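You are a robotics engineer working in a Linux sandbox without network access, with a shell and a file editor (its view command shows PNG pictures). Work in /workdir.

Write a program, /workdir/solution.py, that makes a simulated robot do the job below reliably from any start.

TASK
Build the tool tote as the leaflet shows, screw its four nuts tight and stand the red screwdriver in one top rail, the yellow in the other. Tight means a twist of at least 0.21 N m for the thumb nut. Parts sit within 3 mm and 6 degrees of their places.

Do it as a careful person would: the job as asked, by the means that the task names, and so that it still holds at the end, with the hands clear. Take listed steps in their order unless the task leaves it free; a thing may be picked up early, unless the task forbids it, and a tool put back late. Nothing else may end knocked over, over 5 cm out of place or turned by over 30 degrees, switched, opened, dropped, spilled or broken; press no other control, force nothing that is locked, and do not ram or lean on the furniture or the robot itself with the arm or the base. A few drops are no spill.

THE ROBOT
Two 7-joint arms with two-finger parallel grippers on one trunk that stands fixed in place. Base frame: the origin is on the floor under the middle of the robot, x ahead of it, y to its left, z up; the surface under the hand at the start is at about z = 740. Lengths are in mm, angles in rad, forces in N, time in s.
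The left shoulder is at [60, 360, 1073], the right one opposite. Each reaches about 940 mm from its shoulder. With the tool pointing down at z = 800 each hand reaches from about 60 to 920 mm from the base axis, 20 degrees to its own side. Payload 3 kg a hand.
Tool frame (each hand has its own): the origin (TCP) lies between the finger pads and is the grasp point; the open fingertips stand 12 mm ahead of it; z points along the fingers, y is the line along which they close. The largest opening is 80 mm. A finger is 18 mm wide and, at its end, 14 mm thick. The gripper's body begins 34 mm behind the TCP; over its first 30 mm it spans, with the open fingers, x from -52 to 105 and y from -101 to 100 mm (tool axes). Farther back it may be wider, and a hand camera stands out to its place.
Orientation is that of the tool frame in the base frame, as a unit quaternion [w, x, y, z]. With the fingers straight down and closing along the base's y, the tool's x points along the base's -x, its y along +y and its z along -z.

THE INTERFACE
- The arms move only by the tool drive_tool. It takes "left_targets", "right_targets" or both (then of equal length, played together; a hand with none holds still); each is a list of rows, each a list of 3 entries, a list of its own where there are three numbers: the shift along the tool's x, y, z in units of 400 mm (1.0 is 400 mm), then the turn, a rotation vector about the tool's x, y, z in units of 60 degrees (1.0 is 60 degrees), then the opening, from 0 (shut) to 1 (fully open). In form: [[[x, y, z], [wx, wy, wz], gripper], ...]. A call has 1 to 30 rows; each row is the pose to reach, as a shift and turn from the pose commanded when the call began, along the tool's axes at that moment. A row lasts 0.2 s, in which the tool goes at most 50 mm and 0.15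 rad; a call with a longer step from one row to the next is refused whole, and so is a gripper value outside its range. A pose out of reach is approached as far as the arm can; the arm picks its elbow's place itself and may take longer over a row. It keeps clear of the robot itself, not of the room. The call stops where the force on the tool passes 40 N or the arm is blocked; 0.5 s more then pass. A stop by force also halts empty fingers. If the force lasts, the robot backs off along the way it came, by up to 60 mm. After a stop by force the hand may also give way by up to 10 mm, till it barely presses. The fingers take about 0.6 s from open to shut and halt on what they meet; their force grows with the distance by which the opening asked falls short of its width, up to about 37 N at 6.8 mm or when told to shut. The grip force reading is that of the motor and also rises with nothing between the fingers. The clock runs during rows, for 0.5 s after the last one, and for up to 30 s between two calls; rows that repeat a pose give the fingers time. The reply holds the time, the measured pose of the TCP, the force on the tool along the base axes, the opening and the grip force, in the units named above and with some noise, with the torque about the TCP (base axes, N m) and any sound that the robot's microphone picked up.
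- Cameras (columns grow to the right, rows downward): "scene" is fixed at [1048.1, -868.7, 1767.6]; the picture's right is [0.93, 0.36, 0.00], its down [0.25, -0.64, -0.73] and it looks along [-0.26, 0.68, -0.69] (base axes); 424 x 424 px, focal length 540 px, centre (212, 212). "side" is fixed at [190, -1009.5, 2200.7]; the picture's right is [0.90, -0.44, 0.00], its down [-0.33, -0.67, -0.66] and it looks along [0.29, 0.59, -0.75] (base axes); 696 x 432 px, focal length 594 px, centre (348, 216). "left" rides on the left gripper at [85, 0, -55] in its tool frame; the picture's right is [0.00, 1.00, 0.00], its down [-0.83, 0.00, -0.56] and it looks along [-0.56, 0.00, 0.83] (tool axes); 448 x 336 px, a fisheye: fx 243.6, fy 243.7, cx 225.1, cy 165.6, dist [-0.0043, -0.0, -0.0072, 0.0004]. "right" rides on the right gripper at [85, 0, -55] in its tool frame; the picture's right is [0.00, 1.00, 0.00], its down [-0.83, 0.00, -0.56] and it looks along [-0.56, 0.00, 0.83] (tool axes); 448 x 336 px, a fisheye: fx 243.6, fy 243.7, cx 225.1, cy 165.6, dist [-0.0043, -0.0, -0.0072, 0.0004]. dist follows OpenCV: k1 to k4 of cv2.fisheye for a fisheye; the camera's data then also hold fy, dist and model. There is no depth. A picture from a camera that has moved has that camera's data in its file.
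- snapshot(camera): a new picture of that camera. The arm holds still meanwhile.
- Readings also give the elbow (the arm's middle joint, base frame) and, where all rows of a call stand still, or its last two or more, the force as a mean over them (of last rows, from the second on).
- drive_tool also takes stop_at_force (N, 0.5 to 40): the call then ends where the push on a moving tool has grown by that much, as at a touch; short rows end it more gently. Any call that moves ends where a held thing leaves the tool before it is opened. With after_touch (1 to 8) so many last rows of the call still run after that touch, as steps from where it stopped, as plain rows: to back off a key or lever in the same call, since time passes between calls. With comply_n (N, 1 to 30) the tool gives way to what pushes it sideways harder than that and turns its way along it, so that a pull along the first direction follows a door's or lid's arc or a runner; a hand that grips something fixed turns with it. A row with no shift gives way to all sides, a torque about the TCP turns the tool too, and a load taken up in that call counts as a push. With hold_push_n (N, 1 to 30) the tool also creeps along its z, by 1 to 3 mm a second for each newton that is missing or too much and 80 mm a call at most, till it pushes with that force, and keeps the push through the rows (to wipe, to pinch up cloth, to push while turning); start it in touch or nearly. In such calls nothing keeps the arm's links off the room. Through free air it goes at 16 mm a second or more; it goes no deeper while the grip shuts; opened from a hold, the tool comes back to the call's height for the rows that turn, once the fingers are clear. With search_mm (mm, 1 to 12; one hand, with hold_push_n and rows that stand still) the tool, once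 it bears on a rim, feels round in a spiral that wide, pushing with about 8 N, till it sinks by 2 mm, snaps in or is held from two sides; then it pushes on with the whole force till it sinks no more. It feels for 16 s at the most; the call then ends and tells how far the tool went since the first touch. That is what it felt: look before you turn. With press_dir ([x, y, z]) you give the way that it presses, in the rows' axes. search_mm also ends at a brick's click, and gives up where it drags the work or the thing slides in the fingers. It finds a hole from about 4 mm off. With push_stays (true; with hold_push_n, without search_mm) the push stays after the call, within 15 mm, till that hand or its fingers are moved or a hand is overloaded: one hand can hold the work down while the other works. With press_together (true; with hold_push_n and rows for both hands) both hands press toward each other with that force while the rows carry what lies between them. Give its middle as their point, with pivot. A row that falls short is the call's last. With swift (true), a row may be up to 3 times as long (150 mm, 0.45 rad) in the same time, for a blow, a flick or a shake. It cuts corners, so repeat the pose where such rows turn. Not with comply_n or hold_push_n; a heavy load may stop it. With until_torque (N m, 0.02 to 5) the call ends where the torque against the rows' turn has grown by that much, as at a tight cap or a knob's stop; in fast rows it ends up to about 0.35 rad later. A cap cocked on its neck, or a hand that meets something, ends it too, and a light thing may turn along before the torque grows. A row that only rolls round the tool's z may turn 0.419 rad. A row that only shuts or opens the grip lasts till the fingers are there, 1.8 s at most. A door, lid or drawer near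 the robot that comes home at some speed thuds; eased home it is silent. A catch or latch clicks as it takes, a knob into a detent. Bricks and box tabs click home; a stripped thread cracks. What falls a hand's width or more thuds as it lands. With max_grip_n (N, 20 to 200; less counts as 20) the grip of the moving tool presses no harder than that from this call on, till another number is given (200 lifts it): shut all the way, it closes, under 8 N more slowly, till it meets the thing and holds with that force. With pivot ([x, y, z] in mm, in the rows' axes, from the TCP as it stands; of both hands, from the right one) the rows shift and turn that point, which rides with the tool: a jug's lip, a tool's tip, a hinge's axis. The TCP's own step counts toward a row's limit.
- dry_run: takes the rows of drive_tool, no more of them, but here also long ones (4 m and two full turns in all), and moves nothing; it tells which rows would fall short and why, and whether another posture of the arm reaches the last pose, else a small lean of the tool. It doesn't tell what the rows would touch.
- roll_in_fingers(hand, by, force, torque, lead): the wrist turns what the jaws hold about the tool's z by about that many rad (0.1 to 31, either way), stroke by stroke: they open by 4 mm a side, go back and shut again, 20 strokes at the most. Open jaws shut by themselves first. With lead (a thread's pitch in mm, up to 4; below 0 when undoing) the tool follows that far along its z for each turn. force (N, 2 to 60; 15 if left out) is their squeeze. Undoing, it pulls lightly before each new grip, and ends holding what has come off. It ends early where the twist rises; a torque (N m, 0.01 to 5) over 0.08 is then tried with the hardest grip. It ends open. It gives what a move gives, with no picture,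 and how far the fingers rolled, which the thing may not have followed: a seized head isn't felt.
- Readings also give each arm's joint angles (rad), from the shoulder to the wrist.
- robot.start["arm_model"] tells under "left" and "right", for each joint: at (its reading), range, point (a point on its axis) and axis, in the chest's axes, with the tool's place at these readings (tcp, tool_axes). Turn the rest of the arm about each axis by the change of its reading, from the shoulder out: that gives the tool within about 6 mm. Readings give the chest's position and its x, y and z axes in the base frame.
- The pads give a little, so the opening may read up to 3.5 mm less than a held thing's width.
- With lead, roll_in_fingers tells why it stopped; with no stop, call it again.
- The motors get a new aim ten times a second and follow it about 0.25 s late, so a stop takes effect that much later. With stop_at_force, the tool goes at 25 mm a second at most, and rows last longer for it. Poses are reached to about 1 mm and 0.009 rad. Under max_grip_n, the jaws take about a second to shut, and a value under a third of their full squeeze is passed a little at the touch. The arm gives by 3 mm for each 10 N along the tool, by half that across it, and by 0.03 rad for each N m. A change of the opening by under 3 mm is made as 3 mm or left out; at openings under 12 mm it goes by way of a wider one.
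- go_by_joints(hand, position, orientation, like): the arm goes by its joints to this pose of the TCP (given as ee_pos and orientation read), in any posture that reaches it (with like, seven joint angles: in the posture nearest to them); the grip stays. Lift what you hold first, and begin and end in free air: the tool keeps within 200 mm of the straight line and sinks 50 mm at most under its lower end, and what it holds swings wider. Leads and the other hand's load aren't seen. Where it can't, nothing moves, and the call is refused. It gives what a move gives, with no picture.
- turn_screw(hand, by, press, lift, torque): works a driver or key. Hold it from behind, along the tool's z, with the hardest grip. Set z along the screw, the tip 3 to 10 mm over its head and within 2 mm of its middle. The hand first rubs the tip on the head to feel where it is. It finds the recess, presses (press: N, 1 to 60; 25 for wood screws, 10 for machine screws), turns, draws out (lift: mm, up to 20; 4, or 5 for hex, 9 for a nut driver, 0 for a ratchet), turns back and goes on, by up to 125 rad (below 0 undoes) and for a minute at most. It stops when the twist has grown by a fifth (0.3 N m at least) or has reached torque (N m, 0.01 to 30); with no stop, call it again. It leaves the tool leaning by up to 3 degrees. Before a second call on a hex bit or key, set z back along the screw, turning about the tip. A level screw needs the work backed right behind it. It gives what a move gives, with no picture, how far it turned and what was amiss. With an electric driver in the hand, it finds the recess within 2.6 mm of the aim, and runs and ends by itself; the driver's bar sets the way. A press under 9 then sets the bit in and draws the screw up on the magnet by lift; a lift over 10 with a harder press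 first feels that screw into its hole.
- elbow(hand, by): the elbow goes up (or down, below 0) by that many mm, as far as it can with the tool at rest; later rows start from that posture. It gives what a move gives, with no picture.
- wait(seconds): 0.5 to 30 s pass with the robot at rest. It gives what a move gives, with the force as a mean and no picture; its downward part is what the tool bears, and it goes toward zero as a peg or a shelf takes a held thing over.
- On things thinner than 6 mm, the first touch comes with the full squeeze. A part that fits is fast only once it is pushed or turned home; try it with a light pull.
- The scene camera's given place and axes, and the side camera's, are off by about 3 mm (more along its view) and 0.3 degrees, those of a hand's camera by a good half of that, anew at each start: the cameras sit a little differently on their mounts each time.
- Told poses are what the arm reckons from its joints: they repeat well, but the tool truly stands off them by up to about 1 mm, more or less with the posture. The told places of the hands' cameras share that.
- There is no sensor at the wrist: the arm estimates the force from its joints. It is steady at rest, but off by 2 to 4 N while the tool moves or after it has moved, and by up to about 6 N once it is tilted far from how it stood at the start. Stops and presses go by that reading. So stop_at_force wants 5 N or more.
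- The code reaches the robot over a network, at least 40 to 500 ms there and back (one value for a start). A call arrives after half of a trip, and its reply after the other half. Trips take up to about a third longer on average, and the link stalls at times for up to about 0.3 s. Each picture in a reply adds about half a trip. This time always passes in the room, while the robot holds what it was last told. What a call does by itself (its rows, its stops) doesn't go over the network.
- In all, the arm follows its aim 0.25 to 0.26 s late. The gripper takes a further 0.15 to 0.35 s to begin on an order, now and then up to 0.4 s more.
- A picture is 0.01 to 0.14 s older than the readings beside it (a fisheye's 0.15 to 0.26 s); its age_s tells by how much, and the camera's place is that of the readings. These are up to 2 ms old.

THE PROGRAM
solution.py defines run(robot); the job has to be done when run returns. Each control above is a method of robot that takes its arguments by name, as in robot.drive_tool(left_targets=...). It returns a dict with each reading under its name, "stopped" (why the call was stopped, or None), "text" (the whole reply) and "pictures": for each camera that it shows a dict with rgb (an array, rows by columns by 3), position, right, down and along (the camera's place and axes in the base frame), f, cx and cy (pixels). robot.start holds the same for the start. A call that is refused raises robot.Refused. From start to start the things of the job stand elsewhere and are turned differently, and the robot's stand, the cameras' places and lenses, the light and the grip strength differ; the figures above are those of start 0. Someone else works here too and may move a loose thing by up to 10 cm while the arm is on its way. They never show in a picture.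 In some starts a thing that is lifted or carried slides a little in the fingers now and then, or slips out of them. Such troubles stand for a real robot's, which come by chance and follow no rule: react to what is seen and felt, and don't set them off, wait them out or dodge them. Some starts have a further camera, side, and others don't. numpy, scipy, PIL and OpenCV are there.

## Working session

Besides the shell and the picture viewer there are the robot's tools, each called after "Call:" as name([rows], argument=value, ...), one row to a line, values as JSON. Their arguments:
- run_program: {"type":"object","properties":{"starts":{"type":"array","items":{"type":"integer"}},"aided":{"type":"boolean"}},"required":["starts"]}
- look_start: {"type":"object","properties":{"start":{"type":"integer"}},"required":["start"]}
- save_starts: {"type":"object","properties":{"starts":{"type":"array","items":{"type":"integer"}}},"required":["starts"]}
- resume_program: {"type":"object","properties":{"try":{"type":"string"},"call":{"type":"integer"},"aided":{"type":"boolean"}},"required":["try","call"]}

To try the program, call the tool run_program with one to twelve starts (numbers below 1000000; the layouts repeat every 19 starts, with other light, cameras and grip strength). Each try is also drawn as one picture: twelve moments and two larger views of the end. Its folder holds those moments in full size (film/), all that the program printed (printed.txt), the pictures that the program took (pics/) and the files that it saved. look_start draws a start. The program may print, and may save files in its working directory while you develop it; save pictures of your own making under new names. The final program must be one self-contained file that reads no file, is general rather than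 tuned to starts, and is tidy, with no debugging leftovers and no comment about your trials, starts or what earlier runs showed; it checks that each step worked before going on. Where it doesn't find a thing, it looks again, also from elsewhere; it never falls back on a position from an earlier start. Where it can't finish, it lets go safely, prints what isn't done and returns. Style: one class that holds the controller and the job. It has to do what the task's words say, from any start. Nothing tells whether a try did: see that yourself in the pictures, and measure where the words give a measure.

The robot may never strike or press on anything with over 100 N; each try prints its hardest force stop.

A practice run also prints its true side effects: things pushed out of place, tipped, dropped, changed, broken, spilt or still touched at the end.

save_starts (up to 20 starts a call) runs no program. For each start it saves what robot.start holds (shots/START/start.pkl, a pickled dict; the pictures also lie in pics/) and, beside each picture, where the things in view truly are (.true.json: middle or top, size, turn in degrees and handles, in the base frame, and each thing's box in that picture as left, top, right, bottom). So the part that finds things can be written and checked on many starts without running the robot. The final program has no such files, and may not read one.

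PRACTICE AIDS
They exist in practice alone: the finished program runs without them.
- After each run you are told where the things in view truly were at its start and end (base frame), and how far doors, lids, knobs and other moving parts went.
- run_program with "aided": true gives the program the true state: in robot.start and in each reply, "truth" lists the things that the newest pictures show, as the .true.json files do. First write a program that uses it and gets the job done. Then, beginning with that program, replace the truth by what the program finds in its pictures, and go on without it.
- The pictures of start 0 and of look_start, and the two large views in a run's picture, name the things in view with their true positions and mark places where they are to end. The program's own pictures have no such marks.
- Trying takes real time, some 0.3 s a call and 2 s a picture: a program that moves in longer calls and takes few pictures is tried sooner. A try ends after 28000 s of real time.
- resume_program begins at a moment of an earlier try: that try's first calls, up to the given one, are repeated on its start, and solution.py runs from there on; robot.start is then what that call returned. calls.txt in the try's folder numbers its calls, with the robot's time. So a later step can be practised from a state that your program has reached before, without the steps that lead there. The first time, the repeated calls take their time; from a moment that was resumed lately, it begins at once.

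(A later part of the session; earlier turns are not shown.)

```bash
cd /workdir && cat src/50_arms*
```

```text
# ---------------------------------------------------------------- the job

HANDS = ("left", "right")
OTHER = {"left": "right", "right": "left"}
SIDE = {"left": 1, "right": -1}
WORKTOP = ((530, 990), (-680, 680))
NEAR_EDGE, RIGHT_EDGE = 520.0, -480.0                       # the table reaches at least this far
LEAFLET_FOOT, LEAFLET_END = 935.0, -215.0                   # the leaflet leans back from beyond this x, left of this y
SITE = pose(630, -20, TABLE, 90)                            # about where both hands reach all of the tote
HOVER = 30.0                                                # how far above its entry a part is first looked at
TIGHT = 0.3                                                 # N m: the twist asked for, and a margin for the reading's noise
DITHER = [(0, 0, 0), (0, 0, 0), (0.7, 0, 0), (-0.7, 0, 0), (0, 0.7, 0), (0, -0.7, 0), (0, 0, 0.5), (0, 0, -0.5)]

# cost: of the grasp itself; cramp: what little room and a long way add to it
Hold = namedtuple("Hold", "hand grasp cost cramp")


class Trouble(Exception):
    """A step did not go as planned."""


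class ToteBuilder:
    def __init__(self, robot):
        self.robot = robot
        self.now = robot.start
        chest = np.eye(4)
        chest[:3, :3], chest[:3, 3] = np.array(self.now["chest axes"]).T, self.now["chest position"]
        self.shoulder = {h: carry(chest, robot.start["arm_model"][h]["point"][1]) for h in HANDS}
        self.bias = {h: np.zeros(3) for h in HANDS}         # the tool's reading less its place by the camera's data
        self.aim = {h: self.tcp(h) for h in HANDS}          # the pose last commanded
        self.opening = {h: 80.0 for h in HANDS}
        self.mount = {h: np.eye(4) for h in HANDS}          # how each camera truly sits
        self.calibrated = {h: False for h in HANDS}
        self.held = {h: None for h in HANDS}
        self.busy = None                                    # the hand that moved last
        self.floor = None
        self.loose = []                                     # parts on the table
        self.built = [SimpleNamespace(kind="floor", seat=pose(), fast=True)]        # parts in the tote
        self.stands = []                                    # the boards' rack and the screwdrivers' block
        self.block_home = None                              # where the block stood, while it is pulled aside
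        self.drag = None                                    # how the floor is going to be dragged
        self.sited = False                                  # whether the floor lies where it is to stay

    # ------------------------------------------------------------ the arms

    def tcp(self, hand):
        w, *xyz = self.now[hand + "_orientation"]
        T = pose(*self.now[hand + "_ee_pos"] - self.bias[hand])
        T[:3, :3] = Rotation.from_quat([*xyz, w]).as_matrix()
        return T

    def width(self, hand):
        return self.now[hand + "_gripper_width"]

    def bearing(self, hand, point):
        arm = point - self.shoulder[hand]
        return np.degrees(np.arctan2(arm[1], arm[0]))

    def reaches(self, hand, T, spare=4.0):
        arm = posture(self.shoulder[hand], T)
        return spare < arm.stretch < 460 and abs(arm.turn) < WRIST_SWING - 15

    def pulled_in(self, hand, T, spare=4.0):
        """T, drawn toward the shoulder as far as the arm's length asks."""
        inward = unit((self.shoulder[hand] - T[:3, 3]) * (1, 1, 0))
        for _ in range(3):
            T = pose(*inward * max(0.0, spare - posture(self.shoulder[hand], T).stretch)) @ T
        return T

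    def drive(self, hand, path, openings=None, **options):
        """Take the tool through the poses, one to a row. Tells whether it was stopped by a force."""
        openings = openings or [self.opening[hand]] * len(path)
        self.opening[hand], self.busy = openings[-1], hand
        for first in range(0, len(path), 20):
            start, part = self.aim[hand], path[first:first + 20]
            steps = [untwist(inv(start) @ T) for T in part]
            rows = [[(s[:3] / 400).tolist(), (s[3:] / 60).tolist(), w / 80] for s, w in zip(steps, openings[first:])]
            self.now = self.robot.drive_tool(**{hand + "_targets": rows}, **options)
            stopped, tcp = self.now["stopped"], self.tcp(hand)
            touched = bool(stopped) and "as much as was asked" in self.now["text"]
            self.aim[hand] = nearest_on([start] + part, tcp) if touched else part[-1]
            miss = untwist(inv(self.aim[hand]) @ tcp)
            shift, turn = np.linalg.norm(miss[:3]), np.linalg.norm(miss[3:])
            short = "out of reach" in self.now["text"]
            if short or (stopped and not touched) or (not touched and (shift > 1.8 or turn > 1)):
                self.aim[hand] = tcp
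            self.check_grip(hand)
            if short or (not options and (stopped or shift > 12 or turn > 5)):
                raise Trouble(f"the {hand} arm did not get where it was sent")
            if stopped:
                return True
        return False

    def check_grip(self, hand):
        part = self.held[hand]
        if part and ("left the tool" in self.now["text"] or self.width(hand) < 0.875 * part.span - 4.5):
            self.held[hand], self.aim[hand] = None, self.tcp(hand)
            raise Trouble(f"a {KINDS[part.kind].name} slipped out of the fingers")

    def move(self, hand, T, step=40.0, turn=7.5, rest=0, **options):
        return self.drive(hand, between(self.shoulder[hand], self.aim[hand], T, step, turn) + [T] * rest, **options)

    def feel(self, hand, T, force):
        """Go straight to T till the tool meets this force; slowly at both ends, where it is likely to."""
        start = self.aim[hand]
        length, gone, shares = max(apart3(start, T), 1.0), 0.0, []
        while gone < length:
            gone += 2.5 if gone < 9 or gone > length - 14 else 5.0
            shares.append(min(1.0, gone / length))
        path = [start @ twist(share * untwist(inv(start) @ T)) for share in shares]
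        return self.drive(hand, path + [T], stop_at_force=force)

    def grip(self, hand, opening):
        self.opening[hand] = float(opening)
        self.drive(hand, [self.aim[hand]] * 2)
        return self.width(hand)

    def settle(self, hand, T, points, within=0.45):
        """Move to T, and correct till these points of the tool's frame are where they should be."""
        for _ in range(4):
            before = self.now[hand + "_wrist_force"][2]
            self.move(hand, T, step=15, rest=1)
            if self.now[hand + "_wrist_force"][2] > before + 9:
                raise Trouble("a part met the tote too early")
            miss = np.linalg.norm((carry(self.tcp(hand), points) - carry(T, points))[:, :2], axis=1).max()
            if miss < within:
                break
            self.aim[hand] = T @ twist(0.6 * untwist(inv(T) @ self.tcp(hand)))

    def raise_elbow(self, hand):
        """The arm lets its elbow wander sideways, but reach and room are reckoned with it up."""
        arm = posture(self.shoulder[hand], self.aim[hand]).wrist - self.shoulder[hand]
        aside = unit(np.cross(arm, UP)) @ (self.now[hand + "_elbow"] - self.shoulder[hand])
        if abs(aside) > 110:
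            self.now = self.robot.elbow(hand=hand, by=300)
            log("elbow", aside, unit(np.cross(arm, UP)) @ (self.now[hand + "_elbow"] - self.shoulder[hand]))

    def travel(self, hand, T, rest=0):
        """Take the hand to T over everything on the table, with the other hand out of the way."""
        other = OTHER[hand]
        if not self.held[other] and apart(self.aim[other], self.home(other)) > 8 and apart(T, self.home(hand)) > 8:
            self.travel(other, self.home(other))
        shoulder, start, part = self.shoulder[hand], self.aim[hand], self.held[hand]
        cloud = self.cloud()
        low = 835 + start[2, 3] - carry(start @ part.grasp, SKINS[part.kind])[:, 2].min() if part else 935
        for height in np.arange(max(low, min(start[2, 3], T[2, 3])), 1150, 20):
            A, B = (raised(P, max(0.0, height - P[2, 3])) for P in (start, T))
            across = [self.pulled_in(hand, P) for P in [A] + between(shoulder, A, B, 36)]
            if all(self.room(hand, P, 80, cloud, part) > 20 for P in across):
                break
        path = between(shoulder, start, across[0], 30) + across[1:] + between(shoulder, across[-1], T, 30)
        self.drive(hand, [self.pulled_in(hand, P, 2) for P in path] + [T] * rest)
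        self.raise_elbow(hand)

    def home(self, hand):
        """Where the hand waits; over the table if it holds a part."""
        return tool((600, SIDE[hand] * 420, 1090) if self.held[hand] else (430, SIDE[hand] * 480, 1050))

    def back_off(self, hand):
        """Get a hand out from among the parts, wherever it was stopped."""
        if self.held[hand] or self.aim[hand][2, 3] > 940:
            return
        if self.width(hand) > 2 and self.opening[hand] < self.width(hand):
            self.grip(hand, min(80.0, self.width(hand) + 12))
        self.move(hand, self.pulled_in(hand, self.aim[hand] @ pose(z=-60)), step=15)

    # ------------------------------------------------------------ room for the hand

    def things(self, *but):
        """Everything on the table as (kind, pose)."""
        parts = [(p.kind, p.pose) for p in self.loose + self.stands if not any(p is b for b in but)]
        built = [p for p in self.built if self.floor is not None and not any(p is b for b in but)]
        return parts + [(p.kind, self.floor @ p.seat) for p in built]

    def cloud(self, *but):
        return heap(*(carry(T, SKINS[kind]) for kind, T in self.things(*but)))

    def room(self, hand, T, opening, cloud, part=None):
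        """The gap, up to 25 mm, that the hand at T and the part in it leave to the table and the cloud's points."""
        corners = carry(T, RIG_CORNERS)
        lowest = corners[:, 2].min()
        leaflet = np.maximum(LEAFLET_FOOT + 0.3 * (corners[:, 2] - TABLE) - corners[:, 0], LEAFLET_END - corners[:, 1])
        gaps = [25, lowest - TABLE, leaflet.min() + 10, arm_gap(self.shoulder[hand], T, cloud)]
        bodies = [(RIG, T, lowest), (Shape((), np.array(fingers(opening)), ()), T, T[2, 3] - 20)]
        if part:
            bodies.append((SHAPES[part.kind], T @ part.grasp, carry(T @ part.grasp, SKINS[part.kind])[:, 2].min()))
        for shape, place, bottom in bodies:
            points = carry(inv(place), above(cloud, bottom - 25))
            reach = np.abs(shape.boxes).max((0, 1), initial=40) + 25
            gaps.append(distance(shape, points[(np.abs(points[:, :2]) < reach[:2]).all(1)]).min(initial=25))
        return min(gaps)
```

```bash
cd /workdir && cat src/55_look*
```

```text
    # ------------------------------------------------------------ looking

    def look(self, hand):
        picture = self.robot.snapshot(camera=hand)["pictures"][hand]
        view = make_view(picture, self.width(hand), self.mount[hand])
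        view.by = hand
        change = self.tcp(hand)[:3, 3] - view.tool[:3, 3]
        self.bias[hand] = self.bias[hand] + change
        self.aim[hand] = pose(*-change) @ self.aim[hand]
        return view

    def look_from(self, hand, T):
        self.travel(hand, self.pulled_in(hand, T, 8), rest=2)
        return self.look(hand)

    def sweep(self, hand, shift=0.0):
        """Pictures of the hand's half of the table: along its near edge, and back along the far one."""
        self.opening[hand] = 80.0
        ys = SIDE[hand] * (np.array([520, 350, 180, 10]) - shift)
        stations = [(650 + shift, y, 975, -15) for y in ys] + [(830 - shift, y, 955, 10) for y in ys[::-1]]
        return [self.look_from(hand, tool((x, y, z), self.bearing(hand, (x, y, z)) / 2, lean))
                for x, y, z, lean in stations]

    def calibrate(self, hand):
        """Find how the camera sits on the hand from pictures of the floor with only the last joint turned."""
        spot = self.pulled_in(hand, tool((*self.floor[:2, 3], 935)), 30)[:3, 3]
        shots = []
        for turn in (-90, 0, 90, 180):
            view = self.look_from(hand, tool(spot, self.bearing(hand, spot) - SIDE[hand] * turn))
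            T, quality, spread = fit(SHAPES["floor"], self.floor, [view], (4, 4, 3, 0.4, 0.4, 1.5))
            if quality > 0.55 and spread[:3].max() < 0.5:
                shots.append((view.told, inv(view.pose) @ T))
        if len(shots) < 3:
            return False
        points = [(x, y, z) for x, y in RODS for z in (DECK, ROD_TOP)]

        def misses(x):
            floor = carry(self.floor @ pose(x[6], x[7], 0, x[8]), points)
            gaps = [carry(told @ twist(x) @ seen, points) - floor for told, seen in shots]
            return np.r_[np.ravel(gaps), x[:3] / 2, x[3:6] / 0.2]

        x = least_squares(misses, np.zeros(9)).x
        self.mount[hand] = twist(x)
        self.floor = self.floor @ pose(x[6], x[7], 0, x[8])
        return True

    def screens(self, T, *but):
        return [(SHAPES[kind], place) for kind, place in self.things(*but) if apart(place, T) < 260]

    def find(self, views, kind, count=1, area=WORKTOP):
        """The poses of up to so many parts of a kind that stand outside the tote, the surest first."""
        found, shape, info = [], self.tote() if kind == "floor" else SHAPES[kind], KINDS[kind]
        if kind == "floor" and not self.wanted("short"):
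            info = info._replace(level=RIM, colour=None, sure=0.04)
        for score, T in candidates(views, shape, info, area, count + 4):
            if kind != "floor" and (np.abs((inv(self.floor) @ T)[:2, 3]) < (137, 82)).all():
                continue
            near = nearest_views(views, kind, T)
            ways = [T, T @ pose(yaw=180)] if kind in ("rail", "floor") else [T]
            foot = [(SHAPES["rack"], raised(T, -6))] if kind in BOARDS else []
            sigma = (6 if kind in BOARDS else 3, 3, 0, 0, 0, 3 if info.turn else 0)
            T, quality, _ = max((fit(shape, P, near, sigma, foot) for P in ways), key=lambda f: f[1])
            if score * quality > info.sure:
                found.append((score * quality, T))
        log("find", kind, [round(f[0], 2) for f in found])
        return [T for _, T in sorted(found, key=lambda f: -f[0])[:count]]

    def wanted(self, kind):
        """The seats of a kind that are still empty."""
        return [seat for seat in KINDS[kind].seats
                if not any(p.kind == kind and apart(p.seat, seat) < 10 for p in self.built)]

    def due(self):
        """The kind of part that the leaflet asks for next."""
        return next((kind for kind in KINDS if self.wanted(kind)), None)

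    def missing(self, kind):
        """How many more parts of a kind are needed than are known to lie about."""
        return len(self.wanted(kind)) - sum(p.kind == kind for p in self.loose)

    def note_stand(self, kind, T):
        self.stands = [p for p in self.stands if p.kind != kind] + [SimpleNamespace(kind=kind, pose=T)]

    def find_boards(self, views):
        """The rack and the boards that are still wanted, traced from the tall handle board."""
        for handle in self.find(views, "handle"):
            ways = [handle @ pose(yaw=a) @ inv(IN_RACK[-1][1]) for a in (0, 180)]
            ways = [T for T in ways if any(p.kind == "rack" and apart(p.pose, T) < 120 for p in self.stands)] or ways
            load = merged([(SHAPES[kind], place) for kind, place in IN_RACK if self.wanted(kind)])
            rack = max((fit(load, T, nearest_views(views, "rack", T, 4), (3, 2, 0, 0, 0, 1.5), [(SHAPES["rack"], T)])
                        for T in ways), key=lambda f: f[1])[0]
            self.note_stand("rack", rack)
            for kind in BOARDS:
                fits = []
                for place in [place for k, place in IN_RACK if k == kind and self.missing(kind)]:
                    others = [(SHAPES[k], rack @ P) for k, P in IN_RACK if P is not place and self.wanted(k)]
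                    starts = [rack @ place @ pose(x) for x in ((0, -60, 60) if kind == "long" else (0,))]
                    fits.append(max((fit(SHAPES[kind], T, nearest_views(views, kind, T, 4), (20, 1, 0, 1, 0, 0.5),
                                         others + [(SHAPES["rack"], rack)]) for T in starts), key=lambda f: f[1]))
                log("boards", kind, [round(f[1], 2) for f in fits])
                fits = sorted(fits, key=lambda f: -f[1])[:self.missing(kind)]
                self.loose += [SimpleNamespace(kind=kind, pose=T) for T, quality, _ in fits if quality > 0.3]

    def find_in_seat(self, views, kind, seat, hands=()):
        """Take note of a part that is in this seat, or part of the way in. Tells whether there is one."""
        info, best = KINDS[kind], (None, 0.0)
        for height in np.arange(0, info.entry + 4, 8):
            start = raised(self.floor @ seat, height)
            T, quality, _ = fit(SHAPES[kind], start, views, (1, 1, 3, 1.5, 1.5, 1.5 * bool(info.turn)),
                                self.screens(start) + list(hands))
            best = (T, quality) if quality > best[1] + 0.08 else best
            if best[1] > info.seen + 0.15:
                break
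        log("seated", kind, best[0] is not None and untwist(inv(self.floor @ seat) @ best[0]), round(best[1], 2))
        if best[1] < info.seen:
            return False
        height = (inv(self.floor @ seat) @ best[0])[2, 3]
        if kind == "nut" and height < THREAD + 1:
            self.built.append(SimpleNamespace(kind=kind, seat=raised(seat, max(height, 0)), fast=False))
        elif height < 3:
            self.built.append(SimpleNamespace(kind=kind, seat=seat, fast=True))
        else:
            self.loose.append(SimpleNamespace(kind=kind, pose=best[0]))
        return True

    def fit_fallen(self, views, kind, T, spread):
        """Fit a part that may lie anyhow. A pose that is mostly hidden, or inside another thing, rates 0."""
        screens, near = self.screens(T), nearest_views(views, kind, T, 4)
        T, quality, _ = fit(SHAPES[kind], T, near, np.array([1, 1, 1, 2, 2, 1.5]) * spread, screens, middle_of(kind, T))
        points = carry(T, SKINS[kind])
        core = points + 3.5 * unit(points.mean(0) - points)
        inside = sum((distance(shape, carry(inv(P), core)) == 0).mean() for shape, P in screens)
        shown = [len(seen_edges(v, SHAPES[kind], inv(v.pose) @ T, screens_for(v, screens))) for v in near]
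        sound = inside < 0.08 and points[:, 2].min() > TABLE - 4 and sum(shown) > 0.4 * len(SHAPES[kind].edges)
        return T, quality * sound

    def fallen_poses(self, views, kind, area):
        """The likeliest (pose, quality) pairs for a part that lies flat or askew on the table or on something."""
        starts, fits = [], []
        for (rest, shape), foot in itertools.product(rests(kind), (0, 9, 19) + ((RIM,) if len(self.built) > 6 else ())):
            top = skin(shape, 7)[:, 2].max()
            info = KINDS[kind]._replace(foot=foot, level=top, turn=180 if shape.boxes.size else 0)
            starts += [(score, foot, T, rest) for score, T in candidates(views, shape, info, area, 5)]
        for _, foot, T, rest in sorted(starts, key=lambda s: -s[0])[:24]:
            ends = (0, 180) if len(alike(kind, T)) == 1 or kind == "rail" else (0,)
            slopes = [(0, 0)] + ([(0, 13), (0, -13), (16, 0), (-16, 0)] if foot else [])
            for end, slope in itertools.product(ends, slopes):
                fits.append(self.fit_fallen(views, kind, T @ twist([0, 0, 0, *slope, 0]) @ pose(yaw=end) @ rest, 3.5))
        fits = [self.fit_fallen(views, kind, T, 2) for T, _ in sorted(fits, key=lambda f: -f[1])[:8]]
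        return sorted(fits, key=lambda f: -f[1])

    def find_fallen(self, views, kind, area):
        """Look for a part that has fallen, and make sure of it from close by."""
        tried = []
        for T, quality in self.fallen_poses(views, kind, area):
            spot = middle_of(kind, T)
            if quality < 0.6 * KINDS[kind].seen or len(tried) == 3 or any(apart(spot, P) < 25 for P in tried):
                continue
            tried.append(spot)
            hand = min(HANDS, key=lambda h: apart(spot, pose(*self.shoulder[h])))
            close = [self.look_from(hand, self.viewpoint(hand, spot[:3, 3], turn)) for turn in (-50, 50)]
            ways = [T] + ([flipped(kind, T)] if len(alike(kind, T)) == 1 else [])
            T, quality = max((self.fit_fallen(close + views, kind, P, s) for P in ways for s in (1, 3)), key=lambda f: f[1])
            log("fallen", kind, untwist(T), round(quality, 2))
            if quality > KINDS[kind].seen:
                self.loose.append(SimpleNamespace(kind=kind, pose=alike(kind, T)[0]))
                return

    def viewpoint(self, hand, spot, turn):
        """A tool pose from which the camera sees a spot from as near as is safe."""
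        cloud, yaw = self.cloud(), self.bearing(hand, spot) + turn
        poses = [self.pulled_in(hand, pose(*spot[:2], z, yaw) @ tool((10, 0, 0)), 8) for z in range(860, 1001, 20)]
        return next((T for T in poses if T[2, 3] > spot[2] + 100 and self.room(hand, T, 80, cloud) > 20), poses[-1])

    def recognise(self, views, area):
        """Find all that is not yet in the tote. Tells whether nothing is missing."""
        self.loose, self.built = [], [p for p in self.built if p.fast]
        kind = self.due()
        for seat in self.wanted(kind) if kind else ():
            self.find_in_seat(nearest_views(views, kind, self.floor @ seat), kind, seat)
        if self.wanted("handle"):
            self.find_boards(views)
        for kind in SMALL + DRIVERS:
            if self.missing(kind):
                self.loose += [SimpleNamespace(kind=kind, pose=T) for T in self.find(views, kind, self.missing(kind))]
        feet = np.array([p.pose[:2, 3] for p in self.loose if p.kind in DRIVERS])
        if len(feet) == 2 and np.linalg.norm(feet[1] - feet[0]) < 110:
            self.note_stand("block", pose(*feet.mean(0), TABLE, np.degrees(np.arctan2(*(feet[1] - feet[0])[::-1]))))
        for kind in filter(self.missing, KINDS):
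            self.find_fallen(views, kind, area)
        return not any(map(self.missing, KINDS))

    def tote(self):
        """All that is built, as one shape in the floor's frame."""
        return merged([(SHAPES[p.kind], p.seat) for p in self.built if p.kind != "nut"])

    def find_tote(self, views):
        """Find the tote near its last place, or else anywhere. Tells whether it was found."""
        if self.floor is not None:
            T, quality, _ = fit(self.tote(), self.floor, nearest_views(views, "floor", self.floor), (6, 6, 0, 0, 0, 2))
            log("tote again", untwist(inv(self.floor) @ T), round(quality, 2))
            if quality > 0.5:
                self.floor = T
                return True
        for self.floor in self.find(views, "floor"):
            return True
        return False

    def survey(self, suspect):
        """Look the table over, from other places too while something is missing; for that, near the suspect place first.

        While one hand holds a part, the other one only looks for the tote.
        """
        views, hands = [], [hand for hand in HANDS if not self.held[hand]]
        for shift in (0, 60, -50):
            views += [view for hand in hands for view in self.sweep(hand, shift)]
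            if not self.find_tote(views):
                continue
            if len(hands) == 1:
                return
            for hand in HANDS[::-1]:
                self.calibrated[hand] = self.calibrated[hand] or self.calibrate(hand)
            for view in views:
                view.pose = view.told @ self.mount[view.by]
            area = WORKTOP if shift or suspect is None else [(c - 220, c + 220) for c in suspect[:2, 3]]
            if self.recognise(views, area) and all(self.calibrated.values()):
                return
        raise Trouble("not all parts can be found")

    def sight(self, hand, part, spread):
        """Refine a loose part's pose from a new picture; a board's together with its neighbours in the rack."""
        view, info = self.look(hand), KINDS[part.kind]
        start, least = stance(part.pose), info.seen
        screens = self.screens(start, part) + [self.hand_at(OTHER[hand])]
        if fallen(start):
            T, quality, left = fit(SHAPES[part.kind], start, [view], (spread, spread, 0.7, 1, 1, spread / 2), screens,
                                   middle_of(part.kind, start))
            least -= 0.08
        else:
            if part.kind in BOARDS:
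                start, spread, least = self.sight_rack(view, part, spread), 0.4, least - 0.08
            lean = 1.0 if part.kind in BOARDS + DRIVERS else 0.1
            sigma = (spread, spread, 0.3, lean, lean if part.kind in DRIVERS else 0.1, spread / 2 if info.turn else 0)
            T, quality, left = fit(SHAPES[part.kind], start, [view], sigma, screens)
        log("sight", part.kind, untwist(inv(part.pose) @ T), round(quality, 2), left)
        if quality < least:
            raise Trouble(f"a {info.name} is not where it was")
        part.pose = T

    def sight_rack(self, view, board, spread):
        """Where a picture shows a board, taken as one with the others that stand near it."""
        start = upright(board.pose)
        rest = [p for p in self.loose if p.kind in BOARDS and p is not board and apart(p.pose, start) < 330
                and p.pose[2, 3] < TABLE + 9 > start[2, 3] and not fallen(p.pose)]
        placed = [(SHAPES[board.kind], start)] + [(SHAPES[p.kind], p.pose) for p in rest]
        T, quality, left = fit_all(placed, [view], (spread, spread, 0.3, 0.1, 0.1, spread / 4),
                                   self.screens(start, board, *rest))
        log("rack", untwist(inv(start) @ T), round(quality, 2), left)
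        for p in rest + [p for p in self.stands if p.kind == "rack" and start[2, 3] < TABLE + 9]:
            p.pose = pose(*(T @ inv(start) @ p.pose)[:2, 3], p.pose[2, 3], yaw_of(T @ inv(start) @ p.pose))
        return T

    def hand_at(self, hand):
        return solid(PALM + fingers(self.width(hand))), self.tcp(hand)

    def tote_in(self, view, spread, others=()):
        """Where a picture shows the tote."""
        held = [(SHAPES[p.kind], self.tcp(h) @ p.grasp) for h, p in self.held.items() if p]
        sigma = (spread, spread, 1, 0.2, 0.2, spread / 3)
        T, quality, left = fit(self.tote(), self.floor, [view], sigma, [*held, *others, self.hand_at(OTHER[view.by])])
        log("tote", view.by, untwist(inv(self.floor) @ T), round(quality, 2), left)
        if quality < KINDS["floor"].seen:
            raise Trouble("the tote is not where it was")
        return T

    def lookout(self, hand):
        """A pose from which the hand sees, from the side, what the other hand holds."""
        holder, part = self.aim[OTHER[hand]], self.held[OTHER[hand]]
        target = carry(holder @ part.grasp, (0, 0, 20))
        ahead = LENS + 340 * np.array([-np.sin(np.radians(52)), 0, np.cos(np.radians(52))])
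        cloud = self.cloud()
        spots = [tool(target, yaw, lean) @ pose(*-ahead) for yaw in range(-150, 151, 15) for lean in (25, 15)]
        spots = [T for T in spots if SIDE[hand] * (T[1, 3] - holder[1, 3]) > 80 and self.reaches(hand, T, 15)
                 and self.room(hand, T, 80, cloud) > 20]
        return min(spots, default=None, key=lambda T: abs(T[:2, 1] @ holder[:2, 1]) + apart(T, self.home(hand)) / 1000
                   - T[2, 2] * 2)

    def side_views(self, hand, spread, others=()):
        """The other hand's picture, if it stands by to look, placed so that it agrees on where the tote is."""
        if apart(self.aim[OTHER[hand]], self.home(OTHER[hand])) < 8:
            return []
        view = self.look(OTHER[hand])
        view.pose = self.floor @ inv(self.tote_in(view, spread, others)) @ view.pose
        return [view]

    def sight_held(self, views, spread):
        """Refine how the held part sits in the fingers, which leave it free only between their pads."""
        own, part = views[0], self.held[views[0].by]
        tote = [(self.tote(), self.floor)]
        terms = [(v, SHAPES[part.kind], lambda x, A=inv(v.pose) @ own.tool: A @ twist(x) @ part.grasp,
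                  screens_for(v, tote if v is own else tote + [(own.hand, own.tool)])) for v in views]
        best = None
        for size in (spread, 7):
            found = align(terms, (size, 0.4, size, min(size, 3) if part.kind in DRIVERS else 0.4, size, 0.4))
            log("held", part.kind, found[0], round(found[1], 2), found[2])
            shown = sum(len(seen_edges(v, shape, place(found[0]), screens)) for v, shape, place, screens in terms)
            if best is None or (found[1] > best[1] + 0.1 and shown > 0.7 * best[2]):
                best = found[0], found[1], shown
            if best[1] > 0.6:
                break
        if best[1] < 0.3:
            raise Trouble(f"a {KINDS[part.kind].name} has moved in the fingers")
        part.grasp = twist(best[0]) @ part.grasp
```

```bash
cd /workdir && cat src/60_plan*
```

```text
    # ------------------------------------------------------------ planning

    def way_cost(self, hand, way, opening, cloud, least):
        """What it costs for the hand to pass these poses with little room; 0 if it can't."""
        if not all(T[2, 2] < -0.5 and self.reaches(hand, T) for T in way):
            return 0.0
        gap = 25.0
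        for T in way:
            gap = min(gap, self.room(hand, T, opening, cloud))
            if gap < least:
                return 0.0
        return (26 - gap) / 10

    def approach(self, hand, part, grasp):
        """The poses that the hand passes to take a part."""
        T = stance(part.pose) @ grasp
        return [T, T @ pose(z=-45), self.pulled_in(hand, T @ pose(z=-110), 6), raised(T, lift(part.kind))]

    def holds(self, part, cloud, hands=HANDS, ways=None):
        """The ways to get hold of a part, those with the cheapest grasp first."""
        for (cost, grasp), hand in itertools.product(GRASPS[part.kind] if ways is None else ways, hands):
            T, opening = stance(part.pose) @ grasp, gape(part.kind, grasp)
            tight = T[2, 2] < -0.5 and fingertips(T, opening) > TABLE + 0.5 and self.reaches(hand, T) and \
                self.way_cost(hand, self.approach(hand, part, grasp), opening, cloud, 4)
            if tight:
                yield Hold(hand, grasp, cost, tight + abs(T[1, 3] - self.shoulder[hand][1]) / 1000)

    def plan(self, part, places, entry, hold=None, ways=None, keep_off=NOTHING):
        """The cheapest move of a part, with this hold or any, to one of the (cost, pose) places from that height down."""
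        cloud, best = self.cloud(part), None
        there = heap(cloud, keep_off)
        for hand, grasp, cost, cramp in [hold] if hold else self.holds(part, cloud, ways=ways):
            if best and cost + 1 > best.cost:
                break
            held, first = squared(grasp), split(self.shoulder[hand], part.pose @ grasp)[6]
            for (extra, place), turn in itertools.product(places, turns(part.kind)):
                T = place @ turn @ held
                facing = (self.floor[:2, 3] - T[:2, 3]) @ T[:2, 0] / 300 if entry else 0.0
                total = cost + cramp + extra + 0.5 + facing
                if (best and total >= best.cost) or not self.reaches(hand, T):
                    continue
                total += abs(split(self.shoulder[hand], T)[6] - first) / 300
                if best and total >= best.cost:
                    continue
                way = [raised(T, h) for h in (0, entry / 2, entry + HOVER)] + [T @ pose(z=-30)]
                tight = self.way_cost(hand, way, KINDS[part.kind].width + 12, there, 2.5)
                if tight and (not best or total + tight / 2 < best.cost):
                    best = SimpleNamespace(cost=total + tight / 2, part=part, hand=hand, grasp=grasp, place=place @ turn)
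        return best

    def plan_seat(self, part, hold=None):
        """The cheapest move of a part into the tote."""
        places = [(0.0, self.floor @ seat) for seat in self.wanted(part.kind)]
        if part.kind == "nut" and hold and hold.grasp[2, 2] > -0.995:
            return None
        move = self.plan(part, places, KINDS[part.kind].entry, hold, UPRIGHT_ON_NUT if part.kind == "nut" else None)
        if move:
            move.seat = inv(self.floor) @ move.place
        return move

    def handy(self, part, keep_off):
        """Whether the right hand could pick a part up with little lean if these points were in the way too."""
        ways = [way for way in GRASPS[part.kind] if way[0] < (1 if part.kind == "nut" else 5)]
        return any(self.holds(part, heap(self.cloud(part), keep_off), ["right"], ways))

    def hemmed(self, part, tote):
        """Whether the screwdrivers and the finished tote will leave the hands too little room at a part."""
        fixed = heap(tote, *(carry(p.pose, SKINS[p.kind]) for p in self.loose + self.stands
                             if p.kind in DRIVERS + ("block",)))
        return not any(hold.cramp < 2.2 and hold.cost < 9 for hold in self.holds(part, fixed))

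    def if_moved(self, parts, shift, test, part):
        """What the test would say of a part if these parts were shifted."""
        poses = [p.pose for p in parts]
        for p in parts:
            p.pose = shift @ p.pose
        answer = test(part)
        for p, T in zip(parts, poses):
            p.pose = T
        return answer

    def if_at(self, part, place, test):
        return self.if_moved([part], place @ inv(part.pose), test, part)

    def plan_aside(self, part, keep_off, good, hold=None):
        """The cheapest move of a part to a free spot that passes the test, away from these points."""
        if not (hold or any(self.holds(part, self.cloud(part)))):
            return None
        tree = cKDTree(np.r_[self.cloud(part), keep_off][:, :2])
        rim, places = footprint(part.kind), []
        for x, y, yaw in itertools.product(range(550, 860, 20), range(-450, 460, 20),
                                           range(0, KINDS[part.kind].turn or 1, 45)):
            T = pose(x, y, TABLE, yaw)
            points = carry(T, rim)[:, :2]
            gap = tree.query(points, distance_upper_bound=60)[0].min()
            if gap > 20 and (points > (NEAR_EDGE + 10, RIGHT_EDGE + 10)).all() and points[:, 0].max() < LEAFLET_FOOT - 20:
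                places.append((max(0, 50 - gap) / 15 + apart(T, part.pose) / 400 + max(0, y + 150) / 200, T))
        places = (p for p in sorted(places, key=lambda p: p[0])[:400] if self.if_at(part, p[1], good))
        for _ in range(8):
            move = self.plan(part, list(itertools.islice(places, 8)), 0, hold, keep_off=keep_off)
            if move:
                return move
        return None

    def plan_hand_over(self, giver, good):
        """Where the part in one hand is to be held, and how the other one takes it so that the test is passed."""
        part, taker, cloud = self.held[giver], OTHER[giver], self.cloud()
        given, body = inv(part.grasp), hand_shape(min(80.0, part.span + 12))
        taking = skin(hand_shape(KINDS[part.kind].width + 22), 8)
        for turn, (_, grasp) in sorted(itertools.product(alike(part.kind, pose()), GRASPS[part.kind]), key=lambda g: g[1][0]):
            taken = turn @ grasp
            down, across = given[:3, 2] + taken[:3, 2], SIDE[giver] * (taken[:3, 2] - given[:3, 2])
            if given[:3, 2] @ taken[:3, 2] > 0.3 or min(distance(body, carry(inv(given) @ taken @ shift, taking)).min()
                                                        for shift in (pose(), pose(z=-20))) < 4:
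                continue
            level = np.eye(4)
            down = down if np.linalg.norm(down) > 0.1 else given[:3, 0]
            level[:3, :3] = Rotation.align_vectors([(0, 1, 0), -UP], [unit(across), unit(down)])[0].as_matrix()
            level = level @ pose(*-given[:3, 3])
            for z, y, x, pitch in itertools.product((930, 980, 1030), (0, -90, 90), (600, 550), (0, -30, 30, -60, 60)):
                place = twist([x, y, z, 0, pitch, 0]) @ level
                ways = [(giver, place @ given), (giver, place @ given @ pose(z=-60)),
                        (taker, place @ taken), (taker, place @ taken @ pose(z=-110))]
                if all(self.reaches(hand, T, 20) and self.room(hand, T, 80, cloud) > 20 for hand, T in ways):
                    twin = SimpleNamespace(kind=part.kind, pose=place @ turn)
                    if good(twin, Hold(taker, grasp, 0, 0)):
                        return SimpleNamespace(place=place, turn=turn, grasp=grasp)
                    break
        return None

    def plan_slide(self, part, ways, shifts, good):
        """The first of these slides, as (x, y, yaw) in the part's frame, after which it passes the test."""
        cloud = self.cloud(part)
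        around = self.cloud(part, *[p for p in self.stands if p.kind == "rack" and part.kind in BOARDS])
        tree, rim = cKDTree(around[:, :2]), footprint(part.kind)
        slack = min(8.0, tree.query(carry(part.pose, rim)[:, :2])[0].min() - 2)
        starts = list(itertools.islice(self.holds(part, cloud, ways=ways), 8))
        for shift in shifts if starts else ():
            route = [part.pose @ pose(x, y, 0, yaw) for x, y, yaw in np.linspace((0, 0, 0), shift, 9)[1:]]
            rims = np.array([carry(T, rim)[:, :2] for T in route])
            if tree.query(rims)[0].min() < slack or (rims[-1] < (NEAR_EDGE, RIGHT_EDGE)).any():
                continue
            for hand, grasp, _, _ in starts:
                if self.way_cost(hand, [T @ grasp for T in route[1::2]], gape(part.kind, grasp), cloud, 4):
                    if self.if_at(part, route[-1], good):
                        return SimpleNamespace(part=part, hand=hand, grasp=grasp, place=route[-1])
                    break
        return None

    def block_load(self):
        """The screwdrivers' block and the screwdrivers in it."""
        return [p for p in self.stands + self.loose if p.kind in ("block",) + DRIVERS]

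    def small(self, *but):
        return [p for p in self.loose if p.kind in SMALL and not any(p is b for b in but)]

    def plan_pull(self, shift):
        """A pull of the screwdrivers' block along its length by the screwdriver that goes ahead, small parts apart."""
        block, *drivers = load = self.block_load()
        driver = max(drivers, key=lambda p: p.pose[:2, 3] @ shift)
        route = [pose(*shift * share) for share in (0.25, 0.5, 0.75, 1.0)]
        swept = np.concatenate([carry(T @ block.pose, footprint("block")) for T in route])
        around = self.cloud(*load, *self.small())
        right = min([RIGHT_EDGE] + [T[1, 3] for _, T in self.things()]) - 30
        if (swept[:, :2] > (NEAR_EDGE, right)).all() and cKDTree(around[:, :2]).query(swept[:, :2])[0].min() > 8:
            for hand, grasp, _, _ in self.holds(driver, self.cloud(driver)):
                if self.way_cost(hand, [T @ driver.pose @ grasp for T in route], gape("red", grasp), self.cloud(*load), 4):
                    return SimpleNamespace(part=driver, hand=hand, grasp=grasp, shift=route[-1], swept=swept)
        return None

    def site_cost(self, T):
        """How badly the floor at T suits: the right hand turns all nuts, the left one brings all boards."""
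        def lack(hand, seats, height):
            spots = [(T @ seat)[:3, 3] + (0, 0, height) for seat in seats]
            return max(0.0, 15 - min(posture(self.shoulder[hand], tool(p)).stretch for p in spots))

        points = carry(T, FLOOR_RIM)
        tall = [carry(p.pose, (x, 0, 0)) for p in self.loose if p.kind in DRIVERS + ("handle",)
                for x in ((-60, 0, 60) if p.kind == "handle" else (0,))]
        crowded = max([0.0] + [135 - np.linalg.norm((points - p)[:, :2], axis=1).min() for p in tall])
        return lack("right", KINDS["nut"].seats, 15) + lack("left", KINDS["short"].seats, 62) / 5 + \
            max(0.0, NEAR_EDGE - points[:, 0].min()) + crowded / 10

    def routes(self):
        """Ways to drag the floor to a good site, as lists of its poses, the best first."""
        fixed = cKDTree(np.concatenate([carry(p.pose, SKINS[p.kind]) for p in self.stands])[:, :2])
        small = [carry(p.pose, footprint(p.kind)) for p in self.small()]
        start = np.r_[self.floor[:2, 3], yaw_of(self.floor)]
        slack = min(20.0, fixed.query(carry(self.floor, FLOOR_RIM)[:, :2])[0].min() - 1)
        sites = []
        for x, y, yaw in itertools.product((612, 630, 650, 670), range(-150, 70, 20), range(0, 180, 10)):
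            T = pose(x, y, TABLE, yaw)
            gap = fixed.query(carry(T, FLOOR_RIM)[:, :2])[0].min()
            if gap > 20:
                sites.append((self.site_cost(T) + max(0, 50 - gap) / 20, np.array([x, y, yaw], float)))
        found = []
        for (cost, end), half in itertools.product(sorted(sites, key=lambda s: s[0])[:30], (0, 180)):
            end = np.r_[end[:2], start[2] + wrap(end[2] + half - start[2])]
            if abs(end[2] - start[2]) > 125:
                continue
            for shares in ((0.5, 0.5, 0.5), (0.5, 0.9, 0.1), (0.9, 0.5, 0.1), (0.1, 0.9, 0.3), (0.9, 0.9, 0.2)):
                via = start + (end - start) * shares
                steps = np.r_[np.linspace(start, via, 6)[1:], np.linspace(via, end, 6)[1:]]
                route = [pose(x, y, TABLE, yaw) for x, y, yaw in steps]
                rims = np.array([carry(T, FLOOR_RIM)[:, :2] for T in route])
                if fixed.query(rims)[0].min() > slack and rims[..., 0].min() > NEAR_EDGE - 40:
                    blocked = sum(in_way(route, points) for points in small)
                    found.append((cost + blocked + abs(end[2] - start[2]) / 60 + np.std(shares), route))
        return [route for _, route in sorted(found, key=lambda f: f[0])]

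    def plan_drag(self):
        """A route for the floor, and the post, hand and grasp to drag it by."""
        posts = [p for p in self.built if p.kind == "post"]
        cloud = heap(*(carry(p.pose, SKINS[p.kind]) for p in self.loose if p.kind in DRIVERS + BOARDS))
        for route in self.routes()[:25]:
            for (cost, grasp), post, hand in itertools.product(GRASPS["post"], posts, HANDS[::-1]):
                way = [self.floor @ post.seat @ grasp @ pose(z=-110)] + \
                    [T @ post.seat @ grasp for T in [self.floor] + route]
                yaws = [split(self.shoulder[hand], T)[6] for T in way]
                if cost < 7 and np.abs(np.diff(yaws)).max() < 90 and self.way_cost(hand, way, 52, cloud, 10):
                    return SimpleNamespace(route=route, post=post, hand=hand, grasp=grasp)
        return None
```

```bash
cd /workdir && cat src/65_handle*
```

```text
    # ------------------------------------------------------------ handling

    def come_to(self, hand, part, grasp):
        """Come near a part along the tool's axis, looking at it twice."""
        self.opening[hand] = gape(part.kind, grasp)
        self.travel(hand, self.pulled_in(hand, stance(part.pose) @ grasp @ pose(z=-110), 6), rest=2)
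        self.sight(hand, part, 4)
        self.move(hand, self.pulled_in(hand, stance(part.pose) @ grasp @ pose(z=-45), 2), step=25, rest=2)
        self.sight(hand, part, 1.5)

    def take_hold(self, hand, part, grasp):
        name, thick = KINDS[part.kind].name, span(part.kind, grasp)
        self.come_to(hand, part, grasp)
        goal = stance(part.pose) @ grasp
        thin = fingertips(goal, self.opening[hand]) < TABLE + 2.2       # then the table is felt for, to get a hold at all
        self.move(hand, goal @ pose(z=-28), step=25)
        if self.feel(hand, raised(goal, -4 * thin), 8 - 3 * thin):
            if apart3(self.tcp(hand), goal) > 4.5:
                raise Trouble(f"the fingers met something on the way to a {name}")
            self.move(hand, raised(self.aim[hand], self.over(hand, self.aim[hand]) + (1.8 if thin else 2.8)), rest=1)
        if not thick - 4.5 < self.grip(hand, 0) < thick + 2.5:
            raise Trouble(f"the fingers did not close on a {name}")
        miss = untwist(inv(self.tcp(hand)) @ goal)
        part.grasp, part.span = twist(miss * (1, 0, 1, 0, 1, 0)) @ inv(squared(grasp)), thick

    def pick(self, move):
        hand, part = move.hand, move.part
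        self.take_hold(hand, part, move.grasp)
        self.held[hand], part.origin = part, stance(part.pose)
        self.loose = [p for p in self.loose if p is not part]
        self.move(hand, self.pulled_in(hand, raised(self.aim[hand], lift(part.kind)), 1), step=10)

    def let_go(self, hand):
        """Open a little, and draw back along the tool's axis."""
        self.held[hand] = None
        self.grip(hand, min(80.0, self.width(hand) + 12))
        self.move(hand, self.aim[hand] @ pose(z=-45), step=15, rest=2)

    def set_down(self, hand, place):
        part = self.held[hand]
        self.travel(hand, raised(place, 40) @ inv(part.grasp), rest=2)
        self.sight_held([self.look(hand)], 3)
        self.move(hand, raised(place, 8) @ inv(part.grasp), step=15)
        self.feel(hand, raised(place, -2) @ inv(part.grasp), 6)
        part.pose = place
        self.loose.append(part)
        self.let_go(hand)
        self.sight(hand, part, 2)

    def hand_over(self, giver, plan):
        """Hold a part out, and take it with the other hand."""
        part, taker = self.held[giver], OTHER[giver]
        self.travel(giver, plan.place @ inv(part.grasp), rest=2)
        self.sight_held([self.look(giver)], 3)
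        taken = SimpleNamespace(kind=part.kind, pose=self.tcp(giver) @ part.grasp @ plan.turn, origin=part.origin)
        self.take_hold(taker, taken, plan.grasp)
        self.held[taker] = taken
        self.let_go(giver)
        self.move(giver, self.aim[giver] @ pose(z=-50))
        self.travel(giver, self.home(giver))
        self.sight_held([self.look(taker)], 3)

    def put_aside(self, parts, keep_off, good=None):
        """Take the first of the parts that can be taken to a free spot. Tells whether there was one."""
        for part in parts:
            move = self.plan_aside(part, keep_off, good or (lambda p: self.handy(p, keep_off)))
            if move:
                self.pick(move)
                self.set_down(move.hand, move.place)
                return True
        return False

    def line_up(self, hand, seat, height, spread):
        """Bring the held part to this height over the seat. Gives the tool's pose for the seat itself."""
        part = self.held[hand]
        ends = SHAPES[part.kind].boxes.reshape(-1, 3)[:, :1].max(initial=0) * np.array([[1, 0, 0], [-1, 0, 0]])
        for _ in range(5):
            own = self.look(hand)
            seen = self.tote_in(own, spread)
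            if part.kind != "rail" or np.linalg.norm(carry(seen, seat[:3, 3]) - carry(self.floor, seat[:3, 3])) > 3:
                self.floor = seen
            self.sight_held([own] + self.side_views(hand, 2), spread)
            goal = upright(self.floor @ seat) @ inv(part.grasp)
            miss = carry(raised(goal, height) @ part.grasp, ends) - carry(self.tcp(hand) @ part.grasp, ends)
            across, down = np.linalg.norm(miss[:, :2], axis=1).max(), -miss[:, 2].mean()
            log("miss", round(across, 2), round(down, 1))
            if across > 2 and down > 2:
                self.move(hand, raised(goal, height + down), step=10, turn=3)
            if across > 0.5 or abs(down) > 2:
                self.settle(hand, raised(goal, height), carry(part.grasp, ends))
            if across < 1.5 and abs(down) < 2:
                break
            spread = 1
        return goal

    def bring_over(self, move, seat):
        """Hold a part well above its seat, with the other hand looking on where its own camera can't tell."""
        hand, part = move.hand, move.part
        if not self.held[hand]:
            if part.kind == "rail":                         # in the hand it hides its rods, so they are looked at first
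                self.opening[hand] = 80.0
                self.floor = self.tote_in(self.look_from(hand, raised(self.floor @ seat, 30) @ move.grasp), 3)
            self.pick(move)
        self.travel(hand, raised(self.floor @ seat, KINDS[part.kind].entry + HOVER) @ inv(part.grasp), rest=2)
        spot = self.lookout(OTHER[hand]) if part.kind in BOARDS + DRIVERS else None
        if spot is not None:
            self.opening[OTHER[hand]] = 80.0
            self.travel(OTHER[hand], spot, rest=2)

    def over(self, hand, goal):
        return self.tcp(hand)[2, 3] - goal[2, 3]

    def put_in(self, move):
        """Take a part, lower it into its seat and see that it sits there."""
        hand, part, info = move.hand, move.part, KINDS[move.part.kind]
        self.bring_over(move, move.seat)
        height = info.entry
        for attempt, (dx, dy, yaw) in enumerate(DITHER):
            goal = self.line_up(hand, move.seat @ pose(dx, dy, 0, yaw), height + 5, 1 if attempt else 3)
            self.feel(hand, raised(goal, -4), 7)
            log("height", part.kind, attempt, round(self.over(hand, goal), 1))
            if 2.3 < self.over(hand, goal) < 12:
                self.feel(hand, raised(goal, -4), 7)
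                log("height", part.kind, attempt, round(self.over(hand, goal), 1))
            height = self.over(hand, goal)
            if height < (12 if part.kind == "rail" else 2.3):       # a rail that is on its rods drops the rest
                break
            self.move(hand, raised(self.aim[hand], 5), step=5, rest=2)
        else:
            raise Trouble(f"a {info.name} does not go into its place")
        self.let_go(hand)
        own, placed = self.look(hand), [(SHAPES[part.kind], self.floor @ move.seat)]
        self.floor = self.tote_in(own, 1.5, placed)
        if not self.find_in_seat([own] + self.side_views(hand, 2, placed), part.kind, move.seat, [self.hand_at(hand)]):
            raise Trouble(f"a {info.name} is not seen in its place")

    def slide_board(self, board, good):
        """Draw a long board along its slot, so that the hand can take it beside the handle board."""
        move = self.plan_slide(board, AT_BOARD_END, [(side * x, 0, 0) for x in (60, 70, 50) for side in (1, -1)], good)
        if move:
            shift = inv(board.pose) @ move.place
            self.take_hold(move.hand, board, move.grasp)
            self.move(move.hand, raised(board.pose @ shift @ move.grasp, 0.5), step=8, stop_at_force=15)
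            board.pose = upright(self.tcp(move.hand) @ board.grasp)
            self.let_go(move.hand)
        return bool(move)

    def slide_rail(self, rail, good):
        """Draw a rail over the table with the fingertips on its top, to where the fingers can get around it."""
        shifts = itertools.product(range(-150, 151, 30), range(-150, 151, 30), (0, 30, -30, 60, -60))
        shifts = sorted(shifts, key=lambda s: np.hypot(*s[:2]) + 1.5 * abs(s[2]))[1:]
        move = self.plan_slide(rail, ON_RAIL_TOP, shifts, good)
        if move:
            hand = move.hand
            self.come_to(hand, rail, move.grasp)
            self.move(hand, raised(rail.pose @ move.grasp, 6), step=20)
            self.feel(hand, raised(rail.pose @ move.grasp, -3), 5)
            start = self.aim[hand]
            path = between(self.shoulder[hand], start, upright(move.place) @ inv(upright(rail.pose)) @ start, 10, 4)
            self.drive(hand, [start] * 8 + path, hold_push_n=8, press_dir=(-start[2, :3]).tolist())
            rail.pose = pose(*(self.tcp(hand) @ inv(move.grasp))[:2, 3], TABLE, yaw_of(self.tcp(hand) @ inv(move.grasp)))
            self.move(hand, raised(self.aim[hand], 10), step=10)
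            self.move(hand, self.aim[hand] @ pose(z=-60), rest=2)
            self.sight(hand, rail, 8)
        return bool(move)

    def pull_block(self, move, keep_off):
        """Pull the screwdrivers' block, unless a part has to be taken out of its way first."""
        tree = cKDTree(move.swept[:, :2])
        blocking = [p for p in self.small() if tree.query(carry(p.pose, footprint(p.kind))[:, :2])[0].min() < 8]
        if blocking:
            return self.put_aside(blocking, np.r_[keep_off, move.swept])
        hand, driver, block = move.hand, move.part, self.block_load()[0]
        self.block_home = block.pose if self.block_home is None else self.block_home
        self.take_hold(hand, driver, move.grasp)
        start = self.aim[hand]
        self.move(hand, move.shift @ start, step=8, stop_at_force=12)
        for part in self.block_load():
            part.pose = pose(*(self.aim[hand] - start)[:2, 3]) @ part.pose
        self.let_go(hand)
        if apart(block.pose, self.block_home) < 20:
            self.block_home = None
        return True

    def shift_block(self, part, keep_off):
        """Pull the screwdrivers' block aside if only that lets a hand get at the part."""
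        def in_reach(p):
            return any(hold.cramp < 2.2 for hold in self.holds(p, self.cloud(*self.small()), ways=touches(p.kind)))

        load = self.block_load()
        if len(load) == 3 and not in_reach(part):
            for length, side in itertools.product((40, 70, 100, 130, 160), (1, -1)):
                shift = load[0].pose[:2, 0] * side * length
                move = self.if_moved(load, pose(*shift), in_reach, part) and self.plan_pull(shift)
                if move and self.pull_block(move, keep_off):
                    return True
        return False

    def return_block(self, keep_off):
        """Pull the screwdrivers' block back to where it stood."""
        block = self.block_load()[0]
        along = block.pose[:2, 0]
        move = self.plan_pull(along * (along @ (self.block_home - block.pose)[:2, 3]))
        if not (move and self.pull_block(move, keep_off)):
            raise Trouble("the screwdrivers' block can't be put back")

    def clear_around(self, part, keep_off):
        """Take away one of the small parts that keep the hand from this one."""
        others = self.small(part)
        for hold in itertools.islice(self.holds(part, self.cloud(part, *others), ways=touches(part.kind)), 12):
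            way = self.approach(hold.hand, part, hold.grasp)

            def clear(p):
                return self.way_cost(hold.hand, way, gape(part.kind, hold.grasp), heap(carry(p.pose, SKINS[p.kind])), 4)

            if self.put_aside([p for p in others if not clear(p)], keep_off, lambda p: clear(p) and self.handy(p, keep_off)):
                return True
        return False

    def kept_free(self, route):
        """Points that parts must not be put near: the floor's route, the tote at its end, the block's way back."""
        points = [carry(route[-1], FINISHED)] + [carry(T, FLOOR_RIM * 1.15) for T in route]
        if self.block_home is not None:
            points.append(carry(self.block_home, SKINS["block"]))
        return np.concatenate(points)

    def make_room(self, parts, keep_off, good):
        """Do one thing that brings one of the parts nearer to passing the test. Tells whether there was one."""
        return any(p.kind == "long" and self.slide_board(p, good) for p in parts) or \
            any(p.kind == "rail" and self.slide_rail(p, good) for p in parts) or \
            any(p.kind in SMALL and self.shift_block(p, keep_off) for p in parts) or \
            any(self.clear_around(p, keep_off) for p in parts)

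    def clear_way(self, route):
        """Move one part that lies on the floor's route or would be out of reach later. Tells whether there was one."""
        keep_off, tote = self.kept_free(route), carry(route[-1], FINISHED)
        blocking = [p for p in self.small() if len(route) > 1 and in_way(route, carry(p.pose, SKINS[p.kind]))]
        parts = blocking + [p for p in self.small(*blocking) if self.hemmed(p, tote)]
        if self.put_aside(parts, keep_off):
            return True
        stuck = [p for p in parts if not self.handy(p, NOTHING)]

        def good(part):
            return (any(part is p for p in stuck) and self.handy(part, NOTHING)) or \
                not (in_way(route, carry(part.pose, SKINS[part.kind])) or self.hemmed(part, tote))

        if self.make_room(parts, keep_off, good):
            return True
        if blocking:
            raise Trouble(f"a {KINDS[blocking[0].kind].name} lies in the floor's way")
        return False

    def drag_floor(self, drag):
        """Drag the floor by one of its posts."""
        hand, post = drag.hand, SimpleNamespace(kind="post", pose=self.floor @ drag.post.seat)
        self.built = [p for p in self.built if p is not drag.post]
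        try:
            self.take_hold(hand, post, drag.grasp)
        finally:
            self.built.append(drag.post)
        stops = [self.aim[hand]] + [T @ drag.post.seat @ drag.grasp for T in drag.route]
        self.drive(hand, [T for A, B in zip(stops, stops[1:]) for T in between(self.shoulder[hand], A, B, 12, 4)])
        self.floor = drag.route[-1]
        self.let_go(hand)
        self.look_at_tote(hand)

    def look_at_tote(self, hand):
        spot = self.floor[:3, 3] + (-30, 0, 250)
        self.floor = self.tote_in(self.look_from(hand, tool(spot, self.bearing(hand, spot) / 2)), 9)
```

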